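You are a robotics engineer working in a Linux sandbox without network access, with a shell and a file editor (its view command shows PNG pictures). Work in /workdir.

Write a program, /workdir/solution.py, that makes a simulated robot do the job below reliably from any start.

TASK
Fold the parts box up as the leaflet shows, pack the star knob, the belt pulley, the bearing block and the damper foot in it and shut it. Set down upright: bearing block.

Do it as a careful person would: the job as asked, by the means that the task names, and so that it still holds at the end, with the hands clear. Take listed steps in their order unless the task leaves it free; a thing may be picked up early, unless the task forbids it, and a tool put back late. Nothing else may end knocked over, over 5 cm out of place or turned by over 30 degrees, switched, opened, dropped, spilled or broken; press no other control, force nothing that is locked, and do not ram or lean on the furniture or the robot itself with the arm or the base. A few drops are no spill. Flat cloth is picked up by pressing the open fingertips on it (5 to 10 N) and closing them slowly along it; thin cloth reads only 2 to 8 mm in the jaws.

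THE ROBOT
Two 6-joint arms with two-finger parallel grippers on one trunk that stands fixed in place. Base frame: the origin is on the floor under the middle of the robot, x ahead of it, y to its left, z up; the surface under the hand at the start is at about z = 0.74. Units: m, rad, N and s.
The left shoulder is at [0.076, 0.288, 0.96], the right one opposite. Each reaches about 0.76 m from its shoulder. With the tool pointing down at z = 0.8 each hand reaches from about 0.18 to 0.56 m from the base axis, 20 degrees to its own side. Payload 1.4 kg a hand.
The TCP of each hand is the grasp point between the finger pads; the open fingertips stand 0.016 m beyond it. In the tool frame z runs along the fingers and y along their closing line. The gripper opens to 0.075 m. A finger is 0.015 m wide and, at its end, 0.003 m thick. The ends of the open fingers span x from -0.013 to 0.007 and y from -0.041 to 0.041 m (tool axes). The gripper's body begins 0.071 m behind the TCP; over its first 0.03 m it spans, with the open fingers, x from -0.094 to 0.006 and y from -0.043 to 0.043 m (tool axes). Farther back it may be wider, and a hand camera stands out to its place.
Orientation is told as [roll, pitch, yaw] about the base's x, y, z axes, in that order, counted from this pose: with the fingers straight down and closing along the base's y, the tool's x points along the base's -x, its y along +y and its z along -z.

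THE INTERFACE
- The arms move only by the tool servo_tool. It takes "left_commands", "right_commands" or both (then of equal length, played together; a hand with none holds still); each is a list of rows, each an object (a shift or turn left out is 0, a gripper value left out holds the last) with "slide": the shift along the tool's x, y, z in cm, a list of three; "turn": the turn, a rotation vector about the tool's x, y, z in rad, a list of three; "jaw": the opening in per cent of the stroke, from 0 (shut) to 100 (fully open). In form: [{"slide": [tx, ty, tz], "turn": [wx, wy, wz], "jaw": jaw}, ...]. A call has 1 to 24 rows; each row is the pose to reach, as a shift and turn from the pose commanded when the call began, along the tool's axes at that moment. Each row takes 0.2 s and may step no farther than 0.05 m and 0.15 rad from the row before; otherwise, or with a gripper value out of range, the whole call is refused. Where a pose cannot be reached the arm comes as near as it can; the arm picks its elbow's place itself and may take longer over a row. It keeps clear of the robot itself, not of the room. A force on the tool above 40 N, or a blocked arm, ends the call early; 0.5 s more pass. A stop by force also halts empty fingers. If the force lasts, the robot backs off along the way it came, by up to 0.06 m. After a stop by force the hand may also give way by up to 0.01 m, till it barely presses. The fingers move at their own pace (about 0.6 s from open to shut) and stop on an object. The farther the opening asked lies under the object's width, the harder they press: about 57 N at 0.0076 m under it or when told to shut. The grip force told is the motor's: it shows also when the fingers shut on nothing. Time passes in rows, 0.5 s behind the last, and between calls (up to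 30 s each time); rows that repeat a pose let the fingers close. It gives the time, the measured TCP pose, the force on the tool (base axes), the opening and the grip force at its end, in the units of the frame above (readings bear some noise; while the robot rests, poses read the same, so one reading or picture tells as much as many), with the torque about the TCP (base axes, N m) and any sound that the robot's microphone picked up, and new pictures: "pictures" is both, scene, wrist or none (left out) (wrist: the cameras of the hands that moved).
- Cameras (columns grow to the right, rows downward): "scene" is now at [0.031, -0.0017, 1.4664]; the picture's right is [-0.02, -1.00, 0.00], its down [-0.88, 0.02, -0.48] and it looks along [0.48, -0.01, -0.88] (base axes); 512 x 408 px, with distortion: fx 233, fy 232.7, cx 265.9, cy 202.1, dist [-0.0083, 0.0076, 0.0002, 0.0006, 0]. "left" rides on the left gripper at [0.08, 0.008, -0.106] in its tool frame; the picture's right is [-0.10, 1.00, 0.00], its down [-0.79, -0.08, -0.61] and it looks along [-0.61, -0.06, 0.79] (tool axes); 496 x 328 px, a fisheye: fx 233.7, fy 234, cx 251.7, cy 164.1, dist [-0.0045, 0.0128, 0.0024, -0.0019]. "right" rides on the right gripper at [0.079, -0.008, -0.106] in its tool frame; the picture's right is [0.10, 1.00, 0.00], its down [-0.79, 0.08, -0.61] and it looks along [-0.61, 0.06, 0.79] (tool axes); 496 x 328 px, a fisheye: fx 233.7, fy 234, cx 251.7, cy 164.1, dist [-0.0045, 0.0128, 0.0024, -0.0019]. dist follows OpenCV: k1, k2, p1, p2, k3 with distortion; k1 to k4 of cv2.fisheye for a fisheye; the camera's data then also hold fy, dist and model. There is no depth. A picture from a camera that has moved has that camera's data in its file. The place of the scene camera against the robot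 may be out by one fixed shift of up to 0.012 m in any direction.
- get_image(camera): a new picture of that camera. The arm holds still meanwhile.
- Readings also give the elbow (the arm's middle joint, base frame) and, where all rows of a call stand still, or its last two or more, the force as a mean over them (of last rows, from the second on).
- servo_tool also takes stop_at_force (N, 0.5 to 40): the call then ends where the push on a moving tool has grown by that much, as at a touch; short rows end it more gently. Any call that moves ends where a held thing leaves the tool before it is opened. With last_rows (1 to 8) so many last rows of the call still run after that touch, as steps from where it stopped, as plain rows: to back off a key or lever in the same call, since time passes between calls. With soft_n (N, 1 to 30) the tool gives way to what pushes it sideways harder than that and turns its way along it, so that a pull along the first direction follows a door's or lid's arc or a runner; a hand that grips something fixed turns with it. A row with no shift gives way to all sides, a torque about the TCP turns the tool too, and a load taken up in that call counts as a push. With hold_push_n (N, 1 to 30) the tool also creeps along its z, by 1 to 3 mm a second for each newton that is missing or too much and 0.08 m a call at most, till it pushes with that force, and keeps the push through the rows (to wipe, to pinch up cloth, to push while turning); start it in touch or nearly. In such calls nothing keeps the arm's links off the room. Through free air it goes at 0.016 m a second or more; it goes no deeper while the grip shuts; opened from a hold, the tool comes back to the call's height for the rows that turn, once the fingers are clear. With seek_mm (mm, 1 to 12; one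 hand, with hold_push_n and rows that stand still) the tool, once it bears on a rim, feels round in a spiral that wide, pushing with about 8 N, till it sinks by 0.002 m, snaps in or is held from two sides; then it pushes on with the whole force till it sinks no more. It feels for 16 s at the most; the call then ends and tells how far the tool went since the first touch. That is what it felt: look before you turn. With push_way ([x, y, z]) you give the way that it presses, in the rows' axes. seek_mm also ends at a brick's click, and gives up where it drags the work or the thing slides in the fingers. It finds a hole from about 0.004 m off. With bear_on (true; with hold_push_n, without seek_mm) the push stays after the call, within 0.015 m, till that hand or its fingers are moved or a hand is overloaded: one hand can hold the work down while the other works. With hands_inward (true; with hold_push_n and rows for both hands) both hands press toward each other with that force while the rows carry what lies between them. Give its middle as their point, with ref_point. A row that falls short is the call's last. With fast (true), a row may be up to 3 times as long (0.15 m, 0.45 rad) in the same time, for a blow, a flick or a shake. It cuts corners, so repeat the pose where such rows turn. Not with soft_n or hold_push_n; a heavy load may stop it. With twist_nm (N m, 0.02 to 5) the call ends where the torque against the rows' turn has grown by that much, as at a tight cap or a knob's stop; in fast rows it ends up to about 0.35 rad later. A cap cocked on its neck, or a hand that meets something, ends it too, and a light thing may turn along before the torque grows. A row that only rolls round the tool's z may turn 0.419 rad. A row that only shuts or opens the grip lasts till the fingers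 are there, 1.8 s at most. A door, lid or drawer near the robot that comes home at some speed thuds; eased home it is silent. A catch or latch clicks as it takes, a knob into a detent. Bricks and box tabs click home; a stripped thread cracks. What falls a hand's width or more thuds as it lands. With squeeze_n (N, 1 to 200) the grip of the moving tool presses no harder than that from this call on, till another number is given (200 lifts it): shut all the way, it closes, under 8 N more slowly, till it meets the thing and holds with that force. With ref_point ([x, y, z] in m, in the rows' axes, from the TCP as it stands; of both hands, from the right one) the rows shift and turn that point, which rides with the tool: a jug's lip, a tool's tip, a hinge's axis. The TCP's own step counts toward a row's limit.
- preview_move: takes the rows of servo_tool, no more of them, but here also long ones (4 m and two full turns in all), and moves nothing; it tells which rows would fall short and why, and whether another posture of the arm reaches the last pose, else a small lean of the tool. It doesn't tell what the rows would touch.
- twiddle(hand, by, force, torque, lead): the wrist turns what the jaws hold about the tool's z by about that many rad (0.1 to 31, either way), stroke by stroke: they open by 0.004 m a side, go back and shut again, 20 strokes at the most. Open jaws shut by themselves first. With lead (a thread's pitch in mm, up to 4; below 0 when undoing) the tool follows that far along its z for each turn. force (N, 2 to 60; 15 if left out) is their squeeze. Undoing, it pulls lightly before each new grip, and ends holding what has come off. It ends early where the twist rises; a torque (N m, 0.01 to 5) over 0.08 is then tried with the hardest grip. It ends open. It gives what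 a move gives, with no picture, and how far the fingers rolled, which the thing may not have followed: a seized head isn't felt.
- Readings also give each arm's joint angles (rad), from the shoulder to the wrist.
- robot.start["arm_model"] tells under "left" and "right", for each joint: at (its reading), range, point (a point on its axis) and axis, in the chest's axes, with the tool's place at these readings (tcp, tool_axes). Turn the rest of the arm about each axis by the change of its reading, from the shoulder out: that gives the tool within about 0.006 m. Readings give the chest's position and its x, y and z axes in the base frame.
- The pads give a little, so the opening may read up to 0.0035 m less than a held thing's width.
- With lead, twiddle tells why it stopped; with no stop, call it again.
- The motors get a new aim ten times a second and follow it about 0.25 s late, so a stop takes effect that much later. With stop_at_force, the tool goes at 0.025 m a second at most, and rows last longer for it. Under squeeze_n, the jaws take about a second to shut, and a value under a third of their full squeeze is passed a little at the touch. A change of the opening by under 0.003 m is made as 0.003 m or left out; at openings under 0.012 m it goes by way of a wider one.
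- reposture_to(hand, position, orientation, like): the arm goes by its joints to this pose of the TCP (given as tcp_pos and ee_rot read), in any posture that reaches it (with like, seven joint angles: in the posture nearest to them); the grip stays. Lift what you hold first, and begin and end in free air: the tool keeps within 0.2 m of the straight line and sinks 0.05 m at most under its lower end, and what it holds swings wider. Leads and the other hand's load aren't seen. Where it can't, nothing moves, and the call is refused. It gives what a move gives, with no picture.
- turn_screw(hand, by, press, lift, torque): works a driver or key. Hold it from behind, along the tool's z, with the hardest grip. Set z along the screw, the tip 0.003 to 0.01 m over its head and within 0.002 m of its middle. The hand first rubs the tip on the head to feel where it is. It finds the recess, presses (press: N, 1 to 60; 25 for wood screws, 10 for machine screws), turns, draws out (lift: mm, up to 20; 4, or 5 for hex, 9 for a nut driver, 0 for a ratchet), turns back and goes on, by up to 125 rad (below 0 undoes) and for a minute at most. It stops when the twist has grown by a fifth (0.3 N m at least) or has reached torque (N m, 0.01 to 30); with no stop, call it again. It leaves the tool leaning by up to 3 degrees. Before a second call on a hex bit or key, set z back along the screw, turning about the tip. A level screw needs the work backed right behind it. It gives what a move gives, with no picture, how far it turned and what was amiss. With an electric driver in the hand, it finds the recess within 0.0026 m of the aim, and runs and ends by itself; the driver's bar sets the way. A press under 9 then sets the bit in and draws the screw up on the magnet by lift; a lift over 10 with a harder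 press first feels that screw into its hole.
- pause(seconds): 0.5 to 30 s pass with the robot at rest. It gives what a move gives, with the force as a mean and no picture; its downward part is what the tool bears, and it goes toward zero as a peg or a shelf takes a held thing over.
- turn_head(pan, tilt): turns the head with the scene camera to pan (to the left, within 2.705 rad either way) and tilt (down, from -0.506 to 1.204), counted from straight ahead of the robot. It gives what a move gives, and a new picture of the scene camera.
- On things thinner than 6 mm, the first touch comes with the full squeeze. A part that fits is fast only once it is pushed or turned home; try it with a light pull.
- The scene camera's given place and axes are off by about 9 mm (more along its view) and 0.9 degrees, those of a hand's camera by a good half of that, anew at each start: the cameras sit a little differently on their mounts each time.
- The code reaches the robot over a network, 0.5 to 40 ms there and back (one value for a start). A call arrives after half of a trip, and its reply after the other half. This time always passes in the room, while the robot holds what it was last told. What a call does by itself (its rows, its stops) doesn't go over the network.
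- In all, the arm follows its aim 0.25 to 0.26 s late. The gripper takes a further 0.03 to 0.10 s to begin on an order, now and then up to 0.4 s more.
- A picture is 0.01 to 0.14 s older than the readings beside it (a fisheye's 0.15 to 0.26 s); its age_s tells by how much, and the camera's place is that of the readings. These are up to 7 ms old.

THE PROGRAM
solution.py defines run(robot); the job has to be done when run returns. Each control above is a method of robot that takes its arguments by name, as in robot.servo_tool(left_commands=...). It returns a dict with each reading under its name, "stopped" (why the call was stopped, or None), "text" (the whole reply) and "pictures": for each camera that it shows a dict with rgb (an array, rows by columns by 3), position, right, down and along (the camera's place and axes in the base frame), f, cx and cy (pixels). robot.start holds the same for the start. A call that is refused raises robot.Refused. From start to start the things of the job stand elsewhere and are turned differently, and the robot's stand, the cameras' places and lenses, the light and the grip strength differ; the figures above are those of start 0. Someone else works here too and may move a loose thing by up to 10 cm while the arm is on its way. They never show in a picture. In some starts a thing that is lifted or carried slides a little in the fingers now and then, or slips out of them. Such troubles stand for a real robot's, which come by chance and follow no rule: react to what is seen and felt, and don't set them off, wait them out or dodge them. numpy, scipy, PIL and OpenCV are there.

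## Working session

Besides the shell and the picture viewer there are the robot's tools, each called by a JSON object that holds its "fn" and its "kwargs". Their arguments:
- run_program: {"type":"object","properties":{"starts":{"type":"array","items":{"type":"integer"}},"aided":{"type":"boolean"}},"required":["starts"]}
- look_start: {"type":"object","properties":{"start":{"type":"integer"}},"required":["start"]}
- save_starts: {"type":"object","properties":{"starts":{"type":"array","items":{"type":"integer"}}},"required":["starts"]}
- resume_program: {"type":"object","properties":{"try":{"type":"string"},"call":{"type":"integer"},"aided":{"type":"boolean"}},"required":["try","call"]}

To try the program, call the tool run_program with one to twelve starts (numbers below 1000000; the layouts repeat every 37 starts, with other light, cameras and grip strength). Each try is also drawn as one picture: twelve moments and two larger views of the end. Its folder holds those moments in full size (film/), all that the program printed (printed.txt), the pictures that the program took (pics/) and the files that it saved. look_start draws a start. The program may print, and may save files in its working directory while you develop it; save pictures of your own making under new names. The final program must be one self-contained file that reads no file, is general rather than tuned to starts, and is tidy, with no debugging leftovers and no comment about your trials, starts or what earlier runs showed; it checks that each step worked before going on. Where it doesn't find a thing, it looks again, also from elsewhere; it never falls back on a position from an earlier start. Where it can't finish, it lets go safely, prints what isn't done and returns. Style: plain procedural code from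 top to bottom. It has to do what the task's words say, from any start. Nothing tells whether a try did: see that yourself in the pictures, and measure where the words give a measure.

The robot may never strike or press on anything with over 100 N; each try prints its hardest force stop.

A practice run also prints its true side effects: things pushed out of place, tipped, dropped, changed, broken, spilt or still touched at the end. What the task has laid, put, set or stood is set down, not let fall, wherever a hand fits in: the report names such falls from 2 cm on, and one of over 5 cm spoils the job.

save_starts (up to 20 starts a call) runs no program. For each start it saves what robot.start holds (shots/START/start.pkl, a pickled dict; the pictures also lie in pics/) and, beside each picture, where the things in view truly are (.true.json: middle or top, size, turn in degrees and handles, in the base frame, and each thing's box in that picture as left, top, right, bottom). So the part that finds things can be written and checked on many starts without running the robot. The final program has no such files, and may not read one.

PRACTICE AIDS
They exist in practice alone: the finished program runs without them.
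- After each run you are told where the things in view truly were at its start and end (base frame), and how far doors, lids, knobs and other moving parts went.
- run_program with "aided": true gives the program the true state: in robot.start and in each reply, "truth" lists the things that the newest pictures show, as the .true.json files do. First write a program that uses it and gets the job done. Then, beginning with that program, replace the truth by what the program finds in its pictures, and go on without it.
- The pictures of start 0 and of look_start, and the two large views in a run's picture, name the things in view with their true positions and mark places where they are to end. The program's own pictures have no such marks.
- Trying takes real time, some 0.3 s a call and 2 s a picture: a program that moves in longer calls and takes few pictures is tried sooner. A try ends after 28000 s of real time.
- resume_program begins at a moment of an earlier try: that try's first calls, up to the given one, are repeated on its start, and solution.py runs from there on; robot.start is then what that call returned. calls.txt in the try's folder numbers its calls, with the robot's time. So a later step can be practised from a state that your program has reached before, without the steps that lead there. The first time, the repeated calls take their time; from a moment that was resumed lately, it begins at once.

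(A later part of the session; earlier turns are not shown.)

```bash
cd /workdir && cat src/70_pack.py
```

```text
# ---------------------------------------------------------------- the parts
# A part's place is x, y, yaw and the number of the way in which it lies. It is seen as the union of a few convex bodies.

def rings(*sizes):
    return np.array([(radius * cos(a), radius * sin(a), z) for radius, z in sizes for a in range(0, 360, 20)])


def prism(*profile):
    return np.array([(x * s, y, z) for x, z in profile for s in (1, -1) for y in (13, -13)], float)


def lies(bodies, *ways):
    """The ways in which a part can lie, the first as on the tray.

    Each is given by a spin and a tilt, the yaw after which it looks the same, the grip's width and height, and the turn that rights it.
    """
    for spin, tilt, period, width, height, righting in ways:
        laid = [body @ (ry(tilt) @ rz(spin)).T for body in bodies]
        x, y, z = np.vstack(laid).T
        laid = [body - [x[abs(y) > y.max() - 0.2].mean(), 0, z.min()] for body in laid]
        yield {'bodies': laid, 'period': period, 'width': width, 'height': height, 'righting': righting}


BLOCK, KNOB = 'bearing block', 'star knob'
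PARTS = {BLOCK: [*lies([prism((25, 0), (25, 7)), prism((14.5, 7), (14.5, 20), (7, 28))],
                       (0, 0, 180, 28, 13.5, 0), (90, 90, 360, 50, 13.5, 60), (90, 180, 180, 50, 22, 60), (0, 130, 360, 26, 15, 72))],
         'damper foot': [*lies([rings((21, 0), (21, 5), (14.5, 24))], (0, 0, 1, 41, 13.5, 0), (0, 180, 1, 41, 19, 0), (0, 100, 360, 41, 21, 60))],
         'belt pulley': [*lies([rings((22, 0), (22, 22))], (0, 0, 1, 44, 13.5, 0), (0, 90, 180, 44, 22, 52))],
         KNOB: [*lies([rings((19.5, 0), (19.5, 15))], (0, 0, 1, 42, 13.5, 0))]}
FOOT = TABLE + 3.5
SPOTS = np.array([(x, y, 0) for y in (27, -25) for x in (-41, 41)], float)


def lie_of(name, place):
    return PARTS[name][int(place[3])]


def tints(pic):
    """The picture's colours, counted from those of the table."""
    red, yellow, light = colours(cv2.GaussianBlur(pic['rgb'].astype(np.float32), (0, 0), 0.7))
    wood = (abs(red - 0.25) < 0.2) & (abs(yellow - 0.42) < 0.28) & (light > 3.6)
    return [c - (np.median(c[wood]) if wood.any() else usual) for c, usual in ((red, 0.2), (yellow, 0.33), (light, 4.9))]


def find_knob(pic, cam, near):
    """Look for the knob's brass dot inside its even, grey head. Gives how plainly it shows (0 to 1) and the knob's place."""
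    X, Y = np.meshgrid(np.arange(S['edge'] - 30, 720, 1.5), np.arange(-400, S['places'][-1][1] + 120, 1.5))
    uv = project(pic, cam, np.stack([X, Y, 0 * X + FOOT + 24], -1))
    red, yellow, light = [cv2.GaussianBlur(sample(c, uv), (0, 0), 1) for c in tints(pic)]

    def around(layer, radius):
        return np.array([np.roll(layer, (round(radius * cos(a) / 1.5), round(radius * sin(a) / 1.5)), (0, 1)) for a in range(0, 360, 30)])

    head, tint, shine = around(light, 11.5), around(yellow, 11.5), light + 0.6 * yellow
    dot = shine - around(shine, 10).max(0)
    unlike = abs(around(light, 29) - head.mean(0)) + 2 * abs(around(yellow, 29) - tint.mean(0))
    signs = [dot / 0.5, 2 - np.ptp(np.maximum(head, -1.4), axis=0) / 0.4, (0.07 - tint.max(0)) / 0.1, (around(red, 11.5).min(0) + 0.4) / 0.12,
             np.sort(unlike, 0)[3] / 0.3, (1.3 - abs(head.mean(0) + 1.3)) / 0.25]
    plain = np.min(signs, 0) * (uv[..., 1] < 0.72 * len(pic['rgb'])) * (1 if near is None else np.hypot(X - near[0], Y - near[1]) < 130)
    best = plain.argmax()
    weights = np.maximum(shine - shine.flat[best] + dot.flat[best] / 2, 0) * (np.hypot(X - X.flat[best], Y - Y.flat[best]) < 8) + 1e-12
    return min(plain.flat[best], 1), vec(np.average(X, weights=weights), np.average(Y, weights=weights), 0, 0)


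def silhouette(name, pic, cam, place):
    image = np.zeros(pic['rgb'].shape[:2], np.uint8)
    for body in lie_of(name, place)['bodies']:
        uv = project(pic, cam, body @ rz(place[2]).T + [*place[:2], FOOT])
        cv2.fillConvexPoly(image, cv2.convexHull(np.round(uv * 16).astype(np.int32)), 1, shift=4)
    return image


def centroid(image):
    m = cv2.moments(image)
    return vec(m['m10'], m['m01']) / max(m['m00'], 1)


def fit_part(name, pic, cam, blob, place):
    """Shift the part until its silhouette is centred on a blob. Gives their overlap (0 to 1) and the place."""
    for _ in range(3):
        uv = project(pic, cam, vec(*place[:2], FOOT + 12) + np.eye(3)[[2, 0, 1]] * [1, 1, 0])
        step = np.linalg.lstsq((uv[1:] - uv[0]).T, centroid(blob) - centroid(silhouette(name, pic, cam, place)), rcond=None)[0]
        place = place + [*np.clip(step, -25, 25), 0, 0]
    own = silhouette(name, pic, cam, place)
    return (own & blob).sum() / (own | blob).sum(), place


def fit_blob(name, pic, cam, blob, xy):
    """The best overlap with a blob and the place for it; only a part that may have fallen is tried in other ways of lying."""
    fits = []
    for number, lie in enumerate(PARTS[name][:None if name in S['fallen'] else 1]):
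        fit = max((fit_part(name, pic, cam, blob, vec(*xy, yaw, number)) for yaw in range(0, lie['period'], 15)), key=lambda f: f[0])
        if lie['period'] > 1:
            fit = max((fit_part(name, pic, cam, blob, fit[1] + [0, 0, more, 0]) for more in range(-9, 10, 3)), key=lambda f: f[0])
        fits.append(fit)
    return max(fits, key=lambda f: f[0] - 0.02 * (f[1][3] > 0))


def blobs(name, pic, cam):
    """The blobs of a part's colour and about its size, each with its x and y. The grey knob is tried at several levels of darkness."""
    red, yellow, light = tints(pic)
    masks = {BLOCK: [(red < -0.42) & (yellow > -0.25)], 'damper foot': [(red > 0.3) & (yellow < 0.06)],
             'belt pulley': [(red > 0.1) & (yellow > 0.1) & (red + yellow + 0.45 * np.minimum(light, 0) > 0.22)],
             KNOB: [(light + yellow < level) & (abs(red + 0.05) < 0.3) for level in np.arange(-1.3, -0.5, 0.12)]}
    uv = project(pic, cam, np.stack([MAP_X, MAP_Y, 0 * MAP_X + FOOT + 14], -1))
    for mask in masks[name]:
        mask, labels = cv2.morphologyEx(mask.astype(np.uint8), cv2.MORPH_OPEN, disc(3)), np.zeros(mask.shape, np.float32)
        for i, contour in enumerate(cv2.findContours(mask, cv2.RETR_EXTERNAL, cv2.CHAIN_APPROX_NONE)[0]):
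            cv2.drawContours(labels, [contour], 0, i + 1, cv2.FILLED)
        top = sample(labels, uv, cv2.INTER_NEAREST).astype(int)
        for i in np.nonzero(abs(np.bincount(top.ravel()) * CELL ** 2 - 2700) < 2200)[0]:
            if name != KNOB or np.median(yellow[labels == i]) < 0.02:
                yield (labels == i).astype(np.uint8), vec(MAP_X[top == i].mean(), MAP_Y[top == i].mean())


def find_part(name, pic, cam, near=None):
    """The blob that is most like a part (within 0.13 m of near): their overlap and the part's place."""
    best = 0, None
    if name != KNOB or name in S['fallen']:
        for blob, xy in blobs(name, pic, cam):
            if S['edge'] - 30 < xy[0] < 720 and xy[1] < S['places'][-1][1] + 90 and (near is None or norm(xy - near[:2]) < 130):
                best = max(best, fit_blob(name, pic, cam, blob, xy), key=lambda f: f[0])
    return find_knob(pic, cam, near) if name == KNOB and best[0] < 0.74 else best


def hand_picture(hand):
    """A picture of the hand's camera, and that camera's place in the base frame."""
    settle(hand)
    view, = snap(hand)
    position, R = expected_camera(view, S['cal'][hand], (0, 0, 0))
    return view['pic'], (position + UP * TABLE, R)


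def peek(hand, p):
    """The same from a given pose, with the other hand out of the way."""
    if norm(aim(OTHER[hand])[0] - parked(OTHER[hand])[0]) > 30:
        park(OTHER[hand])
    pass_lid(hand, p, 110)
    return hand_picture(hand)


def survey_parts():
    """Find the loose parts: with the head camera, and those hidden from it with a hand's."""
    def note(pic, cam):
        for name in PARTS:
            if name not in S['parts']:
                overlap, place = find_part(name, pic, cam)
                if overlap > (0.55 if name == KNOB else 0.45):
                    S['parts'][name] = place
                    S['seen at'].append(place)
                    S['home'].setdefault(name, place)
        return len(S['parts']) == len(PARTS)

    last, S['parts'] = S['parts'], {name: S['parts'][name] for name in S['packed']}
    park(*SIDE)
    for pan, tilt in (S['gaze'], (-0.25, 1.1)):
        pic = call('turn_head', pan=pan, tilt=tilt)['pictures']['scene']
        position, R = camera_of(pic)
        if note(pic, (position + S['gaze shift'], R)):
            return
    loose = [p for name, p in {**last, **S['parts']}.items() if name not in S['packed']]
    points = [np.mean(loose, 0)[:2] - [30, 0]] * bool(loose) + [S['places'][-1]] + [vec(x, S['taken'] - 70) for x in (260, 400, 540)]
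    for point in points:
        choices = [(hand, holding(point, yaw, by, 150, 75)) for by in (0, -12, 15) for yaw in range(0, 360, 30) for hand in SIDE]
        if note(*peek(*max(choices, key=lambda c: min(room(c[0], [c[1]]), 0.4)))):
            return


# ---------------------------------------------------------------- packing
# The hand leans about its closing line only: (nearly) as much when it sets a part down as when it took it, unless it is to right the part.

SHELL = np.vstack([grid(np.linspace(-94, 6, 8), np.linspace(-45, 45, 7), [-71]), grid(np.linspace(-94, 6, 6), [-55, 55], [-85, -110, -140]),
                   grid([-94, 6], np.linspace(-45, 45, 5), [-90, -115, -140]), grid([30, 65, 102], [-22, 0, 22], [-95, -115, -135])])
LEANS = (12, 20, 0, 28, 36, -12, -20, -28)
GRIP, CARRY = 13.5, 59


def holding(xy, yaw, lean_by, up=0, opening=None):
    """The pose with the finger ends round a part that stands at xy."""
    R = rz(yaw) @ ry(-lean_by) @ DOWN
    return vec(*xy[:2], FOOT + GRIP + up) - R @ vec(-1, 0, 11), R, opening, NO_LOAD


def from_panels(points, names):
    """How far points of the base frame are from these panels of the box."""
    (c, B), placed, apart = here(), frames(S['folds']), []
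    for name in names:
        (R, t), outline = placed[name], np.array(PANELS[name][3])
        a = (points - c) @ (B @ R) - t @ R
        apart.append(norm(a - np.clip(a, [*outline.min(0), 0], [*outline.max(0), 3])))
    return np.min(apart, 0)


def within_tray(points):
    """How far points lie inside the tray's rim; the tray is twice as long and wide as the pattern in which the parts stood."""
    middle, size, yaw = cv2.minAreaRect(np.float32([place[:2] for place in S['home'].values()]))
    return (np.array(size) - abs((points[..., :2] - middle) @ rz(yaw)[:2, :2])).min(-1)


def clearance(p, xy, others):
    """How far a hand at a part stays from the box, from parts at the other places and from the things beside the tray."""
    fingers = finger_points(p[2])[::5]
    points, spare = p[0] + np.vstack([fingers, SHELL]) @ p[1].T, np.r_[np.zeros(len(fingers)), np.full(len(SHELL), 12)]
    near_part = 70 - norm(points[:, None, :2] - np.array(S['seen at'])[:, :2]).min(1)
    least = np.max([points[:, 2] - TABLE - 65, on_map(S['clear'], points[None])[0], near_part * 9], 0)
    least = np.minimum(least, from_panels(points, set(PANELS) - {'floor'}))
    if S['fallen']:
        least = np.minimum(least, np.maximum(2 * (points[:, 2] - TABLE - 15), within_tray(points) * np.sign(within_tray(xy)) - 2))
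    for other in others:
        least = np.minimum(least, np.hypot(np.maximum(norm(points[:, :2] - other[:2]) - 23, 0), np.maximum(points[:, 2] - FOOT - 26, 0)))
    return (least - spare).min()


def pass_lid(hand, goal, over=0):
    """Travel between tray and box; by way of a place beside the box where the raised lid stands in the direct way."""
    def leeway(way):
        points = np.array([p + np.vstack([finger_points(56)[::9], SHELL, rings((25, 22))]) @ R.T for p, R, _, _ in way])
        return min(from_panels(np.linspace(points[:-1], points[1:], 4), carried_by('back')).min(), 200 * room(hand, way), 22)

    start, (c, B) = aim(hand), here()
    ways = [way_between(hand, start, goal, over)]
    if leeway(ways[0]) < 22:
        for x, y in ((150, 30), (185, 20), (150, -15), (220, 60)):
            for _, R, _, _ in ways[0][1:7:2]:
                via = vec(*(c + B @ vec(x, y, 0))[:2], ways[0][6][0][2]), R, goal[2]
                ways.append(way_between(hand, start, via, over) + way_between(hand, via, goal, over))
    go(hand, *max(ways, key=lambda way: leeway(way) - len(way) / 2), step=40)


def best_turns(xy, yaws, opening, others, height=GRIP):
    """For each hand and lean, which of the yaws {yaw: liking} leaves most room for the arm and round the hand: {(hand, lean): (worth, yaw)}."""
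    best = {}
    for lean_by in LEANS:
        for yaw, liking in yaws.items():
            low, high = [holding(xy, yaw, lean_by, up, opening) for up in (height - GRIP + 2, CARRY + 10)]
            rooms = {hand: room(hand, [low, high]) for hand in SIDE}
            if max(rooms.values()) > 0:
                free = clearance(low, xy, others)
                for hand in SIDE:
                    worth = min(100 * rooms[hand], 5 * free, 35)
                    if worth > 0:
                        worth = (worth + 0.1 * min(100 * rooms[hand], 60) + 0.2 * min(free, 15)) * liking * (1 - abs(lean_by - 12) / 220)
                    best[hand, lean_by] = max(best.get((hand, lean_by), (-99, 0)), (worth, yaw))
    return best


def spot_places():
    """The four spots in the box, and behind them in the list the parts' places on the tray."""
    c, B = here()
    return [*(c + SPOTS @ B.T), *S['home'].values()]


def in_box(place):
    c, B = here()
    return (abs((place[:2] - c[:2]) @ B[:2, :2]) < [72, 57]).all()


def grip_height(name):
    """How high over its foot a part is gripped; a fallen one lower, as it may lie on the bare table."""
    return lie_of(name, S['parts'][name])['height'] - (FOOT - TABLE) * (name in S['fallen'])


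def ways_to_take(name, others):
    """For each hand and lean the best grip on a part: worth, hand, yaw, lean, and by how much the lean is to change until it is set down."""
    place, lie, groups = S['parts'][name], lie_of(name, S['parts'][name]), {}
    for yaw in range(0, 360, 15 if lie['period'] == 1 else 180 if lie['righting'] else 90):
        likings = {yaw: 1} if lie['period'] == 1 else {place[2] + yaw + off: 0.6 if off else 1 for off in (0, -9, 9)}
        groups.setdefault(lie['righting'] * cos(yaw), {}).update(likings)
    return [(worth, hand, yaw, lean_by, change) for change, yaws in groups.items()
            for (hand, lean_by), (worth, yaw) in best_turns(place, yaws, lie['width'] + 20, others, grip_height(name)).items()]


def best_plan(name, takes, puts, i, others):
    """The best match of a way to take a part and a way to set it down at spot i."""
    blocked = 100 * any(norm(p[:2] - spot_places()[i][:2]) < 44 for p in others)
    choices = [(-999, i, 'right', (0, 0), (0, 0))]
    for taking, hand, yaw, lean_by, change in takes:
        doubts = S['tried'].count((name, hand, lean_by)) + (SIDE[hand] * S['parts'][name][1] < -130)
        for (same_hand, new_lean), (putting, new_yaw) in puts.items():
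            worth, amiss = min(taking, putting), abs(new_lean - lean_by - change)
            if same_hand == hand and (amiss <= 12 or new_lean == lean_by):
                worth *= 0.7 ** doubts * (0.01 if amiss > 12 else 0.35 if amiss else 1) if worth > 0 else 1
                choices.append((worth - blocked, i, hand, (yaw, lean_by), (new_yaw, new_lean)))
    return max(choices)


def plan_packing(waiting):
    """Give each waiting part a free spot; a toppled one goes to the tray first.

    Gives for each: worth, spot, hand, yaw and lean at the part, yaw and lean at the spot.
    """
    spots, every = spot_places(), dict.fromkeys(range(0, 360, 15), 1)
    free = [i for i in range(4) if i not in S['packed'].values()]
    puts = {i: best_turns(spots[i], every, 54, [spots[k] for k in S['packed'].values()]) for i in free}
    plans = {}
    for name in waiting:
        others = [p for other, p in S['parts'].items() if other != name]
        takes = ways_to_take(name, others)
        if lie_of(name, S['parts'][name])['righting']:
            plan = max(best_plan(name, takes, best_turns(spots[i], every, 58, others, 20), i, others) for i in range(4, len(spots)))
            plans.update({(name, i): plan for i in free})
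        else:
            plans.update({(name, i): best_plan(name, takes, puts[i], i, others) for i in free})
    order = max(permutations(free, len(waiting)), key=lambda order: sorted(plans[pair][0] for pair in zip(waiting, order)))
    return {name: plans[name, i] for name, i in zip(waiting, order)}


def take_part(name, waiting, plan):
    """Hover over a part until it is seen where the hand aims, then grip it. Gives the plan that was followed."""
    for _ in range(5):
        plan = plan or plan_packing(waiting)[name]
        worth, _, hand, (yaw, lean_by), _ = plan
        old = S['parts'][name]
        width, period = lie_of(name, old)['width'], lie_of(name, old)['period']
        if worth < -4 - 3 * S['setbacks']:
            raise Trouble('the %s cannot be reached' % name)
        overlap, place = find_part(name, *peek(hand, holding(old, yaw, lean_by, CARRY + 10, width + 20)), old)
        if overlap < 0.4:
            raise Trouble('the %s was not seen' % name)
        S['parts'][name], turned = place, (place[2] - old[2] + period / 2) % period - period / 2
        if norm(place[:2] - old[:2]) < 7 and abs(turned) < (10 if worth > 20 else 5) + 4 * S['setbacks'] and overlap > 0.7 and place[3] == old[3]:
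            break
        plan = None
    else:
        raise Trouble('the %s was not seen clearly' % name)

    def over(up, opening=None):
        return holding(place, yaw + turned, lean_by, up + grip_height(name) - GRIP, opening)

    go(hand, over(40), over(23), step=15)
    overlap, seen = find_part(name, *hand_picture(hand), place)
    if overlap > 0.5 and norm(seen[:2] - place[:2]) > 11:
        raise Trouble('the %s has moved' % name)
    S['tried'].append((name, hand, lean_by))
    go(hand, over(6, width + 20), over(6, width + 12), STAY, over(0), stop_at_force=16)
    jaws(50, **{hand: 0})
    if abs(gap(hand) - width) > 7:
        raise Trouble('the %s is not between the fingers' % name)
    return plan


def put_back(hand, taken):
    """Set a part that is still between the fingers down where it was taken."""
    p, R = aim(hand)
    go(hand, (vec(*p[:2], max(p[2], taken[0][2] + CARRY)), R, None, NO_LOAD), step=15)
    pass_lid(hand, shifted(taken, (0, 0, CARRY)))
    go(hand, shifted(taken, (0, 0, 10)), taken, step=8, stop_at_force=18)


def pack_part(name, waiting, plan):
    """Carry a part over its spot, see whether the box is still there, set the part down and see how it stands."""
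    _, i, hand, (old_yaw, old_lean), (yaw, lean_by) = take_part(name, waiting, plan)
    held, taken, lie = gap(hand), (*aim(hand), None, NO_LOAD), lie_of(name, S['parts'][name])
    turned = ry(old_lean - lean_by) @ rz(S['parts'][name][2] - old_yaw)
    rise = -((np.vstack(lie['bodies']) - UP * lie['height']) @ turned[2]).min() - GRIP
    S['carrying'] = True
    try:
        go(hand, shifted(taken, (0, 0, CARRY)), step=15)
        for _ in range(3):
            goal = spot_places()[i]
            pass_lid(hand, holding(goal, yaw, lean_by, CARRY + rise))
            settle(hand)
            place = glance([hand], 0.3, [0], FAR_ROUND) if i < 4 else None
            if place is None or norm((place - S['places'][-1]) * [1, 1, 1.5]) < 6:
                break
            S['places'].append(place)
        go(hand, holding(goal, yaw, lean_by, rise + 10), step=12, stop_at_force=18)
        settle(hand)
        go(hand, holding(goal, yaw, lean_by, rise - 1.5), STAY, step=4)
    except Halted:
        if gap(hand) > held - 5:
            put_back(hand, taken)
        raise
    finally:
        S['carrying'] = False
    if gap(hand) < held - 12:
        raise Trouble('the %s has slipped from the fingers' % name)
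    jaws(**{hand: min(gap(hand) + 10, max(held + 6, 56))})
    go(hand, holding(goal, yaw, lean_by, CARRY + 10), step=15)
    jaws(**{hand: 75})
    overlap, place = find_part(name, *hand_picture(hand), goal)
    if overlap < 0.3 or i < 4 and not in_box(place):
        raise Trouble('the %s is not seen where it was set down' % name)
    S['parts'][name] = place
    if i < 4 and not lie_of(name, place)['righting']:
        S['parts'][name], S['packed'][name] = vec(*goal[:2], 0, 0), i


def pack():
    S.update({'parts': {}, 'packed': {}, 'home': {}, 'seen at': [], 'tried': [], 'fallen': set(), 'setbacks': 0})
    survey_parts()
    while len(S['packed']) < len(PARTS):
        waiting = [name for name in S['parts'] if name not in S['packed']]
        if S['setbacks'] > 8 or len(S['tried']) > 16:
            raise Trouble('not all parts are packed')
        try:
            if not waiting:
                raise Trouble('a part was not found')
            plans = plan_packing(waiting)
            name = min(waiting, key=lambda name: (plans[name][0] <= 0, abs(plans[name][0])))
            pack_part(name, waiting, plans[name])
        except Trouble as trouble:
            print('packing: %s' % trouble)
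            S['fallen'] = {name for name, _, _ in S['tried']} - set(S['packed'])
            S['setbacks'] += 1
            let_go()
            look()
            survey_parts()
```

```bash
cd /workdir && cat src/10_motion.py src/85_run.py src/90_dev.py
```

```text
import re
from itertools import permutations

import numpy as np
import cv2
from numpy.lib.stride_tricks import sliding_window_view
from scipy.ndimage import gaussian_filter1d, maximum_filter1d
from scipy.optimize import least_squares
from scipy.spatial.transform import Rotation as Rot

SIDE = {'left': 1, 'right': -1}
OTHER = {'left': 'right', 'right': 'left'}
SHOULDER = {'left': np.array([60.0, 300, 960]), 'right': np.array([60.0, -300, 960])}
TABLE = 740.0
DOWN = np.diag([-1.0, 1.0, -1.0])
LIMITS = np.array([[-2.583, 3.019], [-1.535, 2.059], [0.035, 3.054], [-1.535, 1.535], [0.035, 3.106], [-2.059, 2.059]])
STIFFNESS = np.array([270.0, 330, 280, 20, 22, 10])
FRICTION = np.radians([0.05, 0.2, 0.12, 0.25, 0.29, 0.29])
NO_LOAD = np.zeros(6)
STAY = (None, None, None, None)
S = {}


class Trouble(Exception):
    """A step could not be brought about."""


class Halted(Trouble):
    """The robot ended a move early."""


# ---------------------------------------------------------------- geometry

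def vec(*a):
    return np.array(a, float)


def norm(v):
    return np.linalg.norm(v, axis=-1)


def unit(v):
    return np.asarray(v, float) / norm(v)[..., None]


def grid(*axes):
    return np.stack(np.meshgrid(*axes), -1).reshape(-1, len(axes))


def sin(a):
    return np.sin(np.radians(a))


def cos(a):
    return np.cos(np.radians(a))


def wrap(a):
    return (a + 180) % 360 - 180


def rx(a):
    return np.array([[1, 0, 0], [0, cos(a), -sin(a)], [0, sin(a), cos(a)]])


def ry(a):
    return np.array([[cos(a), 0, sin(a)], [0, 1, 0], [-sin(a), 0, cos(a)]])


def rz(a):
    return np.array([[cos(a), -sin(a), 0], [sin(a), cos(a), 0], [0, 0, 1]])


def turn(v):
    return cv2.Rodrigues(np.asarray(v, float))[0]


def turn_of(R):
    return Rot.from_matrix(R).as_rotvec()


# ---------------------------------------------------------------- arms

def pose_for(hand, q):
    """Tool pose for joint angles (rad)."""
    s, d = SIDE[hand], np.degrees(q)
    base, pitch = rz(-s * d[0]), d[1] + d[2] + d[3]
    wrist = vec(20, 0, 0) + ry(d[1]) @ vec(0, 0, 264) + ry(d[1] + d[2]) @ vec(-60, 0, 245) + ry(pitch) @ vec(0, 0, 74)
    R = base @ ry(pitch) @ rx(s * (90 - d[4])) @ rz(-s * d[5])
    return SHOULDER[hand] + base @ wrist + R @ vec(44, 0, 166.3), R


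def joints_for(hand, p, R):
    """Joint angles for a tool pose, and their least distance from a limit (below 0: out of reach)."""
    s = SIDE[hand]
    w = p - R @ vec(44, 0, 166.3) - SHOULDER[hand]
    az = np.arctan2(w[1], w[0])
    L = rz(-np.degrees(az)) @ R
    z = L[:, 2]
    ph = np.arctan2(z[0], z[2]) % (2 * np.pi)
    a, b = np.hypot(w[0], w[1]) - 20 - 74 * np.sin(ph), w[2] - 74 * np.cos(ph)
    l1, l2, d = 264, np.hypot(245, 60), np.hypot(a, b)
    e = np.arccos(np.clip((d * d - l1 * l1 - l2 * l2) / (2 * l1 * l2), -1, 1))
    q2 = np.arctan2(a, b) - np.arctan2(l2 * np.sin(e), l1 + l2 * np.cos(e))
    q3 = e + np.arctan2(60, 245)
    x0 = vec(np.cos(ph), 0, -np.sin(ph))
    q = vec(-s * az, q2, q3, ph - q2 - q3, np.arccos(np.clip(-s * z[1], -1, 1)), s * np.arctan2(L[:, 1] @ x0, L[:, 0] @ x0))
    return q, min((q - LIMITS[:, 0]).min(), (LIMITS[:, 1] - q).min(), (l1 + l2 - d) / 170)


def true_pose(hand, q, cal):
    """Where the tool really is when the motors read q; cal holds joint offsets and a shift of the arm's foot."""
    p, R = pose_for(hand, q + np.radians(cal[:6]))
    return p + cal[6:9], R


def motor_joints(hand, p, R):
    """What the motors have to read so that the tool really is at p, R, and the least distance from a limit."""
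    cal = S['cal'][hand]
    q, room = joints_for(hand, p - cal[6:9], R)
    q = q - np.radians(cal[:6])
    return q, min((q - LIMITS[:, 0]).min(), (LIMITS[:, 1] - q).min(), room + 0.05)


def give(hand, q, load):
    """How far the soft joints yield when the tool exerts a load (force in N, torque about the TCP in N mm)."""
    if not load.any():
        return np.zeros(6)
    p, R = pose_for(hand, q)
    moved = [pose_for(hand, q + step) for step in np.eye(6) * 1e-4]
    return vec(*[np.r_[a - p, (A @ R.T)[[2, 0, 1], [1, 2, 0]]] @ load for a, A in moved]) * 10 / STIFFNESS


def call(name, **args):
    try:
        reply = getattr(S['robot'], name)(**args)
    except S['robot'].Refused as refusal:
        raise Halted('a move was refused: %s' % refusal)
    if 'left_tcp_pos' in reply:
        S['read'] = reply
    S['reply'] = reply
    S['heard'] += str(reply.get('heard') or '')
    return reply


def read_pose(hand):
    r = S['read']
    return vec(*r[hand + '_tcp_pos']) * 1000, Rot.from_euler('xyz', r[hand + '_ee_rot']).as_matrix() @ DOWN


def read_joints(hand):
    return joints_for(hand, *read_pose(hand))[0]


def where(hand):
    return true_pose(hand, read_joints(hand), S['cal'][hand])


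def aim(hand):
    return true_pose(hand, S['aim'][hand], S['cal'][hand])


def gap(hand):
    return S['read'][hand + '_finger_gap'] * 1000


def force(hand):
    return vec(*S['read'][hand + '_wrist_force'])


def rest_at(hand, q):
    S['aim'][hand], S['sent'][hand], S['load'][hand], S['trim'][hand] = q, pose_for(hand, q), np.zeros(6), np.zeros(6)


def begin(robot):
    S.clear()
    S.update(robot=robot, reply=robot.start, read=robot.start, views=[], places=[], folds={}, measured={}, fast=set(), heard='')
    S.update({key: {} for key in ('aim', 'sent', 'load', 'trim', 'lag', 'jaw', 'cal', 'tips')})
    for hand in SIDE:
        rest_at(hand, read_joints(hand))
        S['jaw'][hand], S['cal'][hand], S['tips'][hand], S['lag'][hand] = gap(hand), np.zeros(15), [], np.zeros(6)
    for hand in SIDE:
        anchor(hand)


def anchor(hand):
    """In free air: command the hand's aim outright, so that later shifts count from a known pose."""
    q = S['aim'][hand]
    p, R = pose_for(hand, q)
    call('reposture_to', hand=hand, position=(p / 1000).tolist(), orientation=Rot.from_matrix(R @ DOWN).as_euler('xyz').tolist())
    rest_at(hand, q)


def command(hand, p, R, opening, load):
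    """The pose to send so that the tool, in spite of friction and softness, is at p, R and exerts the load."""
    q = motor_joints(hand, p, R)[0]
    S['lag'][hand] = np.clip(S['lag'][hand] + q - S['aim'][hand], -FRICTION, FRICTION)
    S['aim'][hand], S['jaw'][hand], S['load'][hand] = q, opening, load
    return (*pose_for(hand, q + give(hand, q, load) + S['lag'][hand] + S['trim'][hand]), opening)


def move(left=None, right=None, step=30, **options):
    """Play lists of poses (position, rotation, opening, load; None: unchanged); pose i of both lists is reached together."""
    ways = {h: w for h, w in (('left', left), ('right', right)) if w}
    rows = {h: [] for h in ways}
    last = {h: (*aim(h), S['jaw'][h], S['load'][h]) for h in ways}
    for i in range(max(len(w) for w in ways.values())):
        goal = {h: [old if new is None else new for new, old in zip(w[min(i, len(w) - 1)], last[h])] for h, w in ways.items()}
        n = 1
        for h in ways:
            (p0, R0, _, f0), (p1, R1, _, f1) = last[h], goal[h]
            far, angle, load = norm(p1 - p0), norm(turn_of(R0.T @ R1)), norm(f1[:3] - f0[:3])
            n = max(n, int(np.ceil(max(far / step, (far + 5 * load) / 42, (angle + 0.015 * load) / 0.125) - 1e-3)))
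        for h in ways:
            (p0, R0, j0, f0), (p1, R1, j1, f1) = last[h], goal[h]
            w = turn_of(R0.T @ R1)
            rows[h] += [(p0 + (p1 - p0) * t, R0 @ turn(w * t), j0 + (j1 - j0) * t, f0 + (f1 - f0) * t) for t in np.arange(1, n + 1) / n]
        last = goal
    for first in range(0, len(next(iter(rows.values()))), 24):
        args = dict(options)
        for h in ways:
            p0, R0 = S['sent'][h]
            part = [command(h, *row) for row in rows[h][first:first + 24]]
            args[h + '_commands'] = [{'slide': (R0.T @ (p - p0) / 10).tolist(), 'turn': turn_of(R0.T @ R).tolist(),
                                      'jaw': float(np.clip(j / 0.75, 0, 100))} for p, R, j in part]
            S['sent'][h] = part[-1][:2]
        reply = call('servo_tool', **args)
        if reply['stopped'] or 'hand out of reach' in reply['text']:
            rest = {h: [(*aim(h), S['jaw'][h], S['load'][h])] for h in SIDE}
            for h in SIDE:
                if reply['stopped'] or h + ' hand out of reach' in reply['text']:
                    rest_at(h, read_joints(h))
            S['adrift'] = True
            let_slip = re.search(r'row (\d+).*left the tool', reply['stopped'] or '')
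            if S.get('carrying') or not let_slip:
                raise Halted(reply['stopped'] or 'a pose was out of reach')
            return move(**{**rest, **{h: rows[h][first + int(let_slip[1]) - 1:] or rows[h][-1:] for h in ways}}, step=step, **options)


def go(hand, *way, **options):
    move(**{hand: list(way)}, **options)


def settle(*hands, **options):
    """In free air: take out what the joints still lack of their aim."""
    for hand in hands:
        S['trim'][hand] = np.clip(S['trim'][hand] + S['aim'][hand] - read_joints(hand), -0.015, 0.015)
    move(**{hand: [STAY] for hand in hands}, **options)


# ---------------------------------------------------------------- the job

LOCKED = {'front': 89.5, 'rim': 90, 'inner': 90, 'left front ear': 90, 'right front ear': 90}
LID_FOLDS = ['back', 'left wing', 'right wing', 'flap']


def let_go():
    """Open whichever hand holds something, draw both back and up, and start afresh from where they then are."""
    for _ in range(3):
        for hand in SIDE:
            rest_at(hand, read_joints(hand))
        try:
            jaws(**{hand: min(gap(hand) + 18, 75) if S['read'][hand + '_grasp_force'] > 3 and gap(hand) > 1 else gap(hand) for hand in SIDE})
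            backs = {hand: backed((*aim(hand), None), 20) for hand in SIDE if aim(hand)[0][2] < TABLE + 200}
            if backs:
                move(**{hand: [p, (p[0] + unit(UP - p[1][:, 2]) * 55, None, None, None)] for hand, p in backs.items()}, step=15)
            break
        except Halted:
            continue
    for hand in SIDE:
        anchor(hand)


def bring_about(what, action, doubtful, done, will_do=None, tries=3):
    """Do a step and look at the folds that it moves; do it again while it has not worked."""
    for attempt in range(tries):
        if done():
            return
        try:
            action(attempt)
        except Trouble as trouble:
            print('%s: %s' % (what, trouble))
            let_go()
        if S['heard'].count('click') >= 2 and not S['fast']:
            S['folds'].update(LOCKED)
            S['fast'] = set(LOCKED)
        look(*[name for name in doubtful if name not in S['fast']])
    if not (will_do or done)():
        raise Trouble(what + ' did not come about')


def fold_sides():
    S['sights'] = ['creases']
    look()
    for s in (1, -1):
        name = HAND[s] + ' side'
        bring_about(name + "'s crease", lambda attempt: crease_side(s, attempt), [name], lambda: fold(name) > 8, tries=4)
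    S['sights'] = ['sides']
    for s in (-1, 1):
        name, ear = HAND[s] + ' side', HAND[s] + ' front ear'
        bring_about(name, lambda attempt: fold_side(s, attempt), [name, ear], lambda: fold(name) > 75, lambda: fold(name) > 70)
        S['folds'][HAND[s] + ' back ear'] = fold(ear)


def fold_front():
    def rolled():
        return fold('front') > 78 and fold('rim') + fold('inner') > 150

    S['sights'] = ['front']
    for s in (1, -1):
        side, name = HAND[s] + ' side', HAND[s] + ' front ear'
        bring_about(name, lambda attempt: fold_front_ear(s, attempt), [side, name], lambda: fold(name) > 74, lambda: fold(name) > 65)
    bring_about('front crease', crease_front, ['right side', 'left side', 'front'], lambda: fold('front') > 14)
    bring_about('front wall', roll_front, ['rim'], rolled)
    bring_about('tabs', seat_front, ['rim'], lambda: bool(S['fast']), rolled)


def fold_back():
    S['sights'] = ['body']
    for s in (-1, 1):
        name = HAND[s] + ' back ear'
        bring_about(name, lambda attempt: fold_back_ear(s, attempt), [name], lambda: fold(name) > 74, lambda: fold(name) > 65)
    bring_about('lid creases', fold_lid, LID_FOLDS, lambda: fold('back') + fold('lid') > 28 and min(map(fold, LID_FOLDS[1:])) > 40, tries=2)


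def shut_box():
    def shut():
        return fold('back') + fold('lid') > 172 and min(map(fold, LID_FOLDS[1:])) > 65

    look()
    bring_about('shut lid', shut_lid, LID_FOLDS, shut)


def run(robot):
    steps = [('finding the blank', locate_blank), ('placing the blank', place_blank), ('the side walls', fold_sides), ('the front wall', fold_front),
             ('back wall and lid', fold_back), ('packing', pack), ('shutting', shut_box)]
    begin(robot)
    try:
        while steps:
            steps[0][1]()
            steps.pop(0)
        print('The box is folded, packed and shut.')
    except Trouble as trouble:
        print('Stopped, as %s. Not done: %s.' % (trouble, ', '.join(name for name, _ in steps)))
    try:
        if steps:
            let_go()
        park(*SIDE)
    except Trouble as trouble:
        print('The hands could not be drawn back: %s' % trouble)


# ---- dev only
import pickle
np.set_printoptions(precision=1, suppress=True, linewidth=170)
SHORT={'parts box '+k:v for k,v in {'right side':'RS','left side':'LS','right front ear':'RFE','left front ear':'LFE','right back ear':'RBE','left back ear':'LBE','front wall':'FW','wall top':'WT','inner wall':'IW','back wall':'BW','lid':'LID','lid flap':'FL','left lid wing':'LW','right lid wing':'RW'}.items()}
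MINE={'RS':'right side','LS':'left side','RFE':'right front ear','LFE':'left front ear','RBE':'right back ear','LBE':'left back ear','FW':'front','WT':'rim','IW':'inner','BW':'back','LID':'lid','FL':'flap','LW':'left wing','RW':'right wing'}
def T():
    return {t['name']:t for t in S['reply'].get('truth',[])}
def tb(Tr):
    b=Tr['parts box']; a=np.radians(b['yaw'])
    ys=[(np.arctan2(t['axis'][1],t['axis'][0])-a+np.pi/4)%(np.pi/2)-np.pi/4 for n,t in Tr.items() if SHORT.get(n) in('RS','LS','FW','BW','WT','IW')]
    return vec(b['centre'][0]*1000,b['centre'][1]*1000,np.degrees(a+(np.mean(ys) if ys else 0)))
def tf(Tr):
    return {MINE[v]:Tr[k]['now'] for k,v in SHORT.items() if k in Tr}
def ts(only=None):
    t=T(); b=t.get('parts box')
    s=f"[{b['centre'][0]*1000:.0f} {b['centre'][1]*1000:.0f} {b['yaw']:.0f}"+(f" z{b['centre'][2]*1000:.0f} t{b['tilt']}" if b['tilt'] else '')+'] ' if b else ''
    return s+' '.join(f"{v}{t[k]['now']:.0f}" for k,v in SHORT.items() if k in t and abs(t[k]['now'])>0.4 and (only is None or v in only))
def hs(h):
    p,R=where(h); a,A=aim(h); B=rz(S['places'][-1][2])
    return f"{h[0]} e{B.T@(p-a)} F{np.round(B.T@force(h)).astype(int)} g{gap(h):.0f}"
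def log(tag,*hands,only=None):
    print(tag,*[hs(h) for h in hands],ts(only),S['reply'].get('heard') or '')
```

```bash
cd /workdir && cat exp/r0.py exp/r1.py exp/k8.py exp/s5.py; cat tools/k9.py; ls runs | tail -8; grep " see " runs/144*/trace.txt | tail -40
```

```text
REC=[]; _call=call; _bring=bring_about; _drag=drag_blank; _sight=sight_blank
DEV={'pics':False,'split':24}; TR=open('trace.txt','w')
def call(name,**a):
    import sys
    S['calls']=S.get('calls',0)+1
    if DEV['pics'] and name=='servo_tool' and 'pictures' not in a: a['pictures']='wrist'
    r=_call(name,**a)
    if name=='turn_head': REC.append(dict(tag='scene',pic=r['pictures']['scene'],truth=T(),calls=S['calls']))
    f=sys._getframe(1); names=[]
    while f and len(names)<2:
        if f.f_code.co_name not in('move','go','play'): names.append(f.f_code.co_name+(':%d'%(f.f_lineno-f.f_code.co_firstlineno) if f.f_code.co_name not in('travel','jaws','settle','snap') else ''))
        f=f.f_back
    if S['places']:
        c,B=here(); hh=[h for h in SIDE if h+'_commands' in a]; Tr=T(); fo=tf(Tr); inv={v:k for k,v in MINE.items()}; old=S.setdefault('traced',{})
        ch=' '.join(f'{inv[k]}{v:.0f}' for k,v in fo.items() if abs(v-old.get(k,0))>1.5); old.update({k:v for k,v in fo.items() if abs(v-old.get(k,0))>1.5})
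        i3=lambda v:','.join('%.0f'%x for x in v).replace('-0,','0,')
        tip=lambda p:p[0]+p[1][:,2]*16
        d=''
        if 'parts box' in Tr and 'err' in S:
            d=tb(Tr)+S['err']-S['places'][-1]; d[2]=wrap(d[2]); d[:2]=B[:2,:2].T@d[:2]; t=Tr['parts box']['tilt']; d=(f'box d{i3(d)}' if abs(d).max()>1.5 else '')+(f' t{t}' if t else '')
        print(S['calls'],names[0] if ':' in names[0] else names[0]+'<'+names[1],*[f"{h[0].upper()}[{i3(B.T@(tip(aim(h))-c))}] e{i3(B.T@(tip(where(h))-tip(aim(h))))} F{i3(B.T@force(h))} g{gap(h):.0f}" for h in hh],ch,d,r.get('heard') or '',
              'STOP '+r['stopped'][:70] if r.get('stopped') else '','REACH '+r['text'][r['text'].index('out of reach')-30:][:200] if 'out of reach' in r.get('text','') else '',file=TR,flush=True)
    return r
import inspect
exec(open('/workdir/src/10_motion.py').read().split('def move(')[1].split('def go(')[0].join(['def move(','']).replace(', 24):',", DEV['split']):").replace('first + 24',"first + DEV['split']"))
def slim(v): return {**v,'pic':{k:x for k,x in v['pic'].items() if k not in('light','free')}}
def state(): return pickle.loads(pickle.dumps({k:v for k,v in S.items() if k not in('robot','reply','read','views','tips','lastviews')}))
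def dump(): pickle.dump(REC,open('rec.pkl','wb'))
_look=look; _recognise=recognise
def recognise(views,doubtful):
    before=state(); fit=_recognise(views,doubtful); Tr=T(); inv={v:k for k,v in MINE.items()}
    st={**before,'places':before['places']+[fit['place']],'folds':fit['folds'],'measured':fit['folds']}
    old=S.setdefault('shown',{}); tr=tf(Tr); f=fit['folds']; e=''
    if 'parts box' in Tr:
        if 'err' not in S: S['err']=fit['place']-tb(Tr); S['err'][2]=wrap(S['err'][2]); print('err',S['err'],'edge',round(S['edge']),'taken',round(S['taken']))
        d=fit['place']-tb(Tr)-S['err']; d[2]=wrap(d[2]); e=f' E{np.round(d).astype(int)}' if abs(d*[1,1,2]).max()>4 else ''
    new={k:v for k,v in {**f,**tr}.items() if abs(v-old.get(k,0))>4.5 or (abs(v-f.get(k,0))>8 and k in doubtful)}; old.update(new)
    d=fit['place']-S['places'][-1]
    print(f"{S['calls']}:"+' '.join(f'{inv[k]}{v:.0f}'+(f'({f.get(k,0):.0f})' if abs(v-f.get(k,0))>4.5 else '') for k,v in new.items())+(f' d{np.round(d).astype(int)}' if abs(d).max()>8 else '')+e+(f" s{fit['share']:.2f}" if fit['share']<.42 else ''),end='; ')
    st.update(err=S.get('err'),shown=dict(old))
    if st['err'] is None: del st['err']
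    REC.append(dict(tag=S.get('step'),views=[slim(v) for v in views],truth=Tr,before=before,state=st,calls=S['calls'],doubtful=doubtful,fit=fit))
    return fit
def bring_about(what,*a,**k):
    S['step']=what; _bring(what,*a,**k)
def sight_blank(hand,number):
    n=len(S['views']); ok=_sight(hand,number)
    if not ok: print('miss',hand[0],number,end='; ')
    if ok and S.get('dragged') is not None and 'parts box' in T():
        d=tb(T())-S.pop('dragged'); d[2]=wrap(d[2]); print('drag',np.round(d).astype(int),end='; ')
    return ok
def drag_blank(path):
    _drag(path); S['dragged']=S['places'][-1].copy()
def restore(robot,run,calls):
    r=[r for r in pickle.load(open(f'/workdir/runs/{run}/rec.pkl','rb')) if r['calls']==calls and 'state' in r][0]
    S.clear(); S.update(r['state'],robot=robot,reply=robot.start,read=robot.start,views=[],tips={h:[] for h in SIDE})
def resume(robot,*points):
    q=np.r_[[joints_for(h,vec(*robot.start[h+'_tcp_pos'])*1000,Rot.from_euler('xyz',robot.start[h+'_ee_rot']).as_matrix()@DOWN)[0] for h in SIDE]]
    def off(pt):
        r=[r for r in pickle.load(open(f'/workdir/runs/{pt[0]}/rec.pkl','rb')) if r['calls']==pt[1] and 'state' in r][0]
        return abs(np.array([r['state']['aim'][h] for h in SIDE])-q).sum()
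    restore(robot,*min(points,key=off))
def guarded(job):
    try: job()
    except Exception as e:
        import traceback; print('FAIL',S.get('calls'),repr(e)[:150],[(f.name,f.lineno) for f in traceback.extract_tb(e.__traceback__)][-4:])
    dump()
_find=find_part; _pp=pack_part
def find_part(name,pic,cam,near=None):
    o,p=_find(name,pic,cam,near); t=T().get(name)
    REC.append(dict(tag='part',name=name,pic={k:x for k,x in pic.items() if k not in('light','free')},cam=cam,near=near,truth=t,calls=S['calls']))
    if t and o>0 and 'err' in S: d=p[:2]-vec(*t['centre'][:2])*1000-S['err'][:2]; print(S['calls'],'see',name,f'{o:.2f}',np.round(d,1),round(wrap(2*(p[2]-t['yaw']))/2) if name==BLOCK else '',*(['lie',int(p[3]),'tilt',t['tilt']] if p[3] or t['tilt']>5 else []),file=TR)
    else: print(S['calls'],'see',name,o,bool(t),file=TR)
    return o,p
_tp=take_part
def take_part(name,waiting,plan):
    try: plan=_tp(name,waiting,plan); S['plan']=plan; return plan
    finally: print(S['calls'],'plan',name,plan and np.round(vec(plan[0],plan[1],*plan[3],*plan[4])),S['tried'][-1:],file=TR)
def pack_part(name,waiting,plan):
    _pp(name,waiting,plan); t=T().get(name); c,B=here(); plan=S['plan']
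    print(f"{S['calls']}:{name[:3]} {plan[2][0]}{plan[3][1]}"+(f'>{plan[4][1]}' if plan[4][1]!=plan[3][1] else '')+(' tray' if plan[1]>3 else '' if name in S['packed'] else ' UNPACKED'),np.round((vec(*t['centre'][:2])*1000+S['err'][:2]-spot_places()[plan[1]][:2])@B[:2,:2]).astype(int) if t else '?',f"t{t['tilt']}" if t and t['tilt'] else '',end='; ')
_glance=glance; _mb=match_box
def match_box(views,*a):
    fit=_mb(views,*a); S['lastfit']=(fit['share'],fit['place']); S['lastviews']=views; return fit
def glance(hands,*a):
    st={k:v for k,v in state().items() if k!='lastviews'}; p=_glance(hands,*a)
    print(S['calls'],'glance %.2f'%S['lastfit'][0],np.round(S['lastfit'][1]-S['places'][-1],1),file=TR)
    if p is None or S['lastfit'][0]<a[0]+.1: print('%d:glance%.2f'%(S['calls'],S['lastfit'][0]),end='; ')
    REC.append(dict(tag='glance',views=[slim(v) for v in S.pop('lastviews')],truth=T(),before=st,calls=S['calls'])); return p
_run=run
def run(robot): guarded(lambda:_run(robot))
_pp2=pack_part
def pack_part(name,waiting,plan):
    if name in S.setdefault('dropped',[]): 
        _pp2(name,waiting,plan); S['setbacks']=0; S['tried']=S['tried'][-8:]; return
    S['dropped'].append(name); rng=np.random.default_rng(SEED+len(S['dropped']))
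    _,i,hand,(yaw0,lean0),(yaw,lean_by)=take_part(name,waiting,plan)
    home=(*aim(hand),None,NO_LOAD); go(hand,shifted(home,(0,0,CARRY)),step=15)
    a=S['parts'][name][:2]; b=spot_places()[i][:2]; xy=a+(b-a)*rng.uniform(0.0,0.5)
    lean=max((-30,38),key=lambda l:abs(l-lean0)*(room(hand,[holding(xy,yaw0,l,CARRY)])>0.05))
    go(hand,holding(xy,yaw0,lean,CARRY)); go(hand,(None,None,75,None),STAY,STAY,STAY)
    t=T().get(name); c,B=here(); print('DROP',name[:3],lean-lean0,end=' ')
    S['watch']=name; raise Halted('test')
_sp=survey_parts
def survey_parts():
    _sp(); n=S.get('watch')
    if n:
        t=[r['truth'] for r in REC if r['tag']=='part' and r['name']==n and r['truth']][-1]; c,B=here()
        print('lies',np.round(B.T@(vec(*t['centre'])*1000-c)),'t',t['tilt'],'seen',S['parts'].get(n,'none')[3],end='; '); S['watch']=None
def run(robot):
    def job():
        resume(robot,*POINTS); pack()
    guarded(job)
SEED=1; POINTS=[('137_start169',236),('137_start161',239),('137_start163',238),('137_start166',233),('137_start167',235),('137_start168',242)]
def run(robot):
    def job():
        resume(robot,('130_start134',237),('136_start160',235),('137_start169',236)); pack()
    guarded(job)
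exec(open('/workdir/tools/ld.py').read())
ims=[]
for spec in sys.argv[1:]:
    run,name,*calls=spec.split(','); R=pickle.load(open(f'/workdir/runs/{run}/rec.pkl','rb')); S.update([r for r in R if 'state' in r][0]['state']); S['fallen']=set(PARTS)
    for r in R:
        if r['tag']=='part' and r['name'].startswith(name) and str(r['calls']) in calls:
            o,p=find_part(r['name'],r['pic'],r['cam'],r['near']); own=silhouette(r['name'],r['pic'],r['cam'],p); k=int(np.sqrt(own.sum())*1.5); c=centroid(own)
            im=cv2.resize(cv2.getRectSubPix(r['pic']['rgb'],(2*k,2*k),tuple(map(float,c))),(200,200),interpolation=cv2.INTER_CUBIC)
            m=cv2.resize(cv2.getRectSubPix(own*255,(2*k,2*k),tuple(map(float,c))),(200,200))>127
            cv2.drawContours(im,cv2.findContours(m.astype(np.uint8),cv2.RETR_LIST,cv2.CHAIN_APPROX_NONE)[0],-1,(255,255,255),1)
            cv2.putText(im,'%d %.2f L%d t%s'%(r['calls'],o,p[3],r['truth'] and r['truth']['tilt']),(2,14),0,.5,(0,0,255),1); ims.append(im)
ims+=[0*ims[0]]*(-len(ims)%6)
cv2.imwrite('/workdir/v/k2.png',np.vstack([np.hstack(ims[i:i+6]) for i in range(0,len(ims),6)])[...,::-1])
139_start169
140_start160
141_start169
142_start169
143_start167
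144_start169
145_start167
146_start166
370 see bearing block 0.72 [ 0.5 -9. ] -18
370 see damper foot 0.95 [ 0.7 -4.1]  lie 0 tilt 17
370 see belt pulley 0.81 [ 1.6 -4.6] 
370 see star knob 0.97 [ 1.1 -5.2] 
373 see damper foot 0.93 [-2.4  7.2]  lie 2 tilt 17
377 see damper foot 0.93 [-1.5  4.3]  lie 1 tilt 17
381 see damper foot 0.92 [-0.6  3. ]  lie 0 tilt 17
385 see damper foot 0.90 [ 6.4 -7.8]  lie 0 tilt 17
388 see damper foot 0.93 [-2.8  6. ]  lie 2 tilt 17
398 see bearing block 0.72 [ 0.4 -9.2] -18
398 see damper foot 0.95 [ 0.9 -4.2]  lie 0 tilt 17
398 see belt pulley 0.79 [ 2.4 -4.5] 
398 see star knob 1.00 [ 1.2 -5.3] 
401 see damper foot 0.93 [-1.6  7.6]  lie 2 tilt 17
405 see damper foot 0.93 [-0.2  3.3]  lie 0 tilt 17
409 see damper foot 0.90 [ 5.3 -9.2]  lie 0 tilt 17
412 see damper foot 0.93 [-3.2  6.3]  lie 2 tilt 17
416 see damper foot 0.94 [-0.4  2.9]  lie 1 tilt 17
426 see bearing block 0.74 [ 0.8 -9.1] -15
426 see damper foot 0.93 [ 0.2 -3.5]  lie 0 tilt 17
426 see belt pulley 0.80 [ 1.7 -4.5] 
426 see star knob 0.98 [ 1.1 -5.1] 
429 see damper foot 0.93 [-2.7  6.6]  lie 2 tilt 17
433 see damper foot 0.94 [-0.4  2.8]  lie 1 tilt 17
437 see damper foot 0.92 [-0.4  4.3]  lie 0 tilt 17
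441 see damper foot 0.90 [  4. -10.]  lie 0 tilt 17
444 see damper foot 0.93 [-3.3  5.7]  lie 2 tilt 17
454 see bearing block 0.70 [ 0.3 -8.3] -9
454 see damper foot 0.93 [ 0.4 -4.1]  lie 0 tilt 17
454 see belt pulley 0.80 [ 1.7 -4.8] 
454 see star knob 0.98 [ 1.2 -5.1] 
457 see damper foot 0.94 [-1.9  6.6]  lie 2 tilt 17
461 see damper foot 0.94 [-0.8  2.7]  lie 1 tilt 17
465 see damper foot 0.93 [-0.7  4.6]  lie 0 tilt 17
469 see damper foot 0.90 [ 5.2 -9. ]  lie 0 tilt 17
472 see damper foot 0.92 [-2.8  6.5]  lie 2 tilt 17
482 see bearing block 0.71 [ 0.1 -8.1] -15
482 see damper foot 0.95 [ 0.9 -4.2]  lie 0 tilt 17
482 see belt pulley 0.80 [ 1.4 -4.6] 
482 see star knob 0.94 [ 1.1 -5.1] 
```

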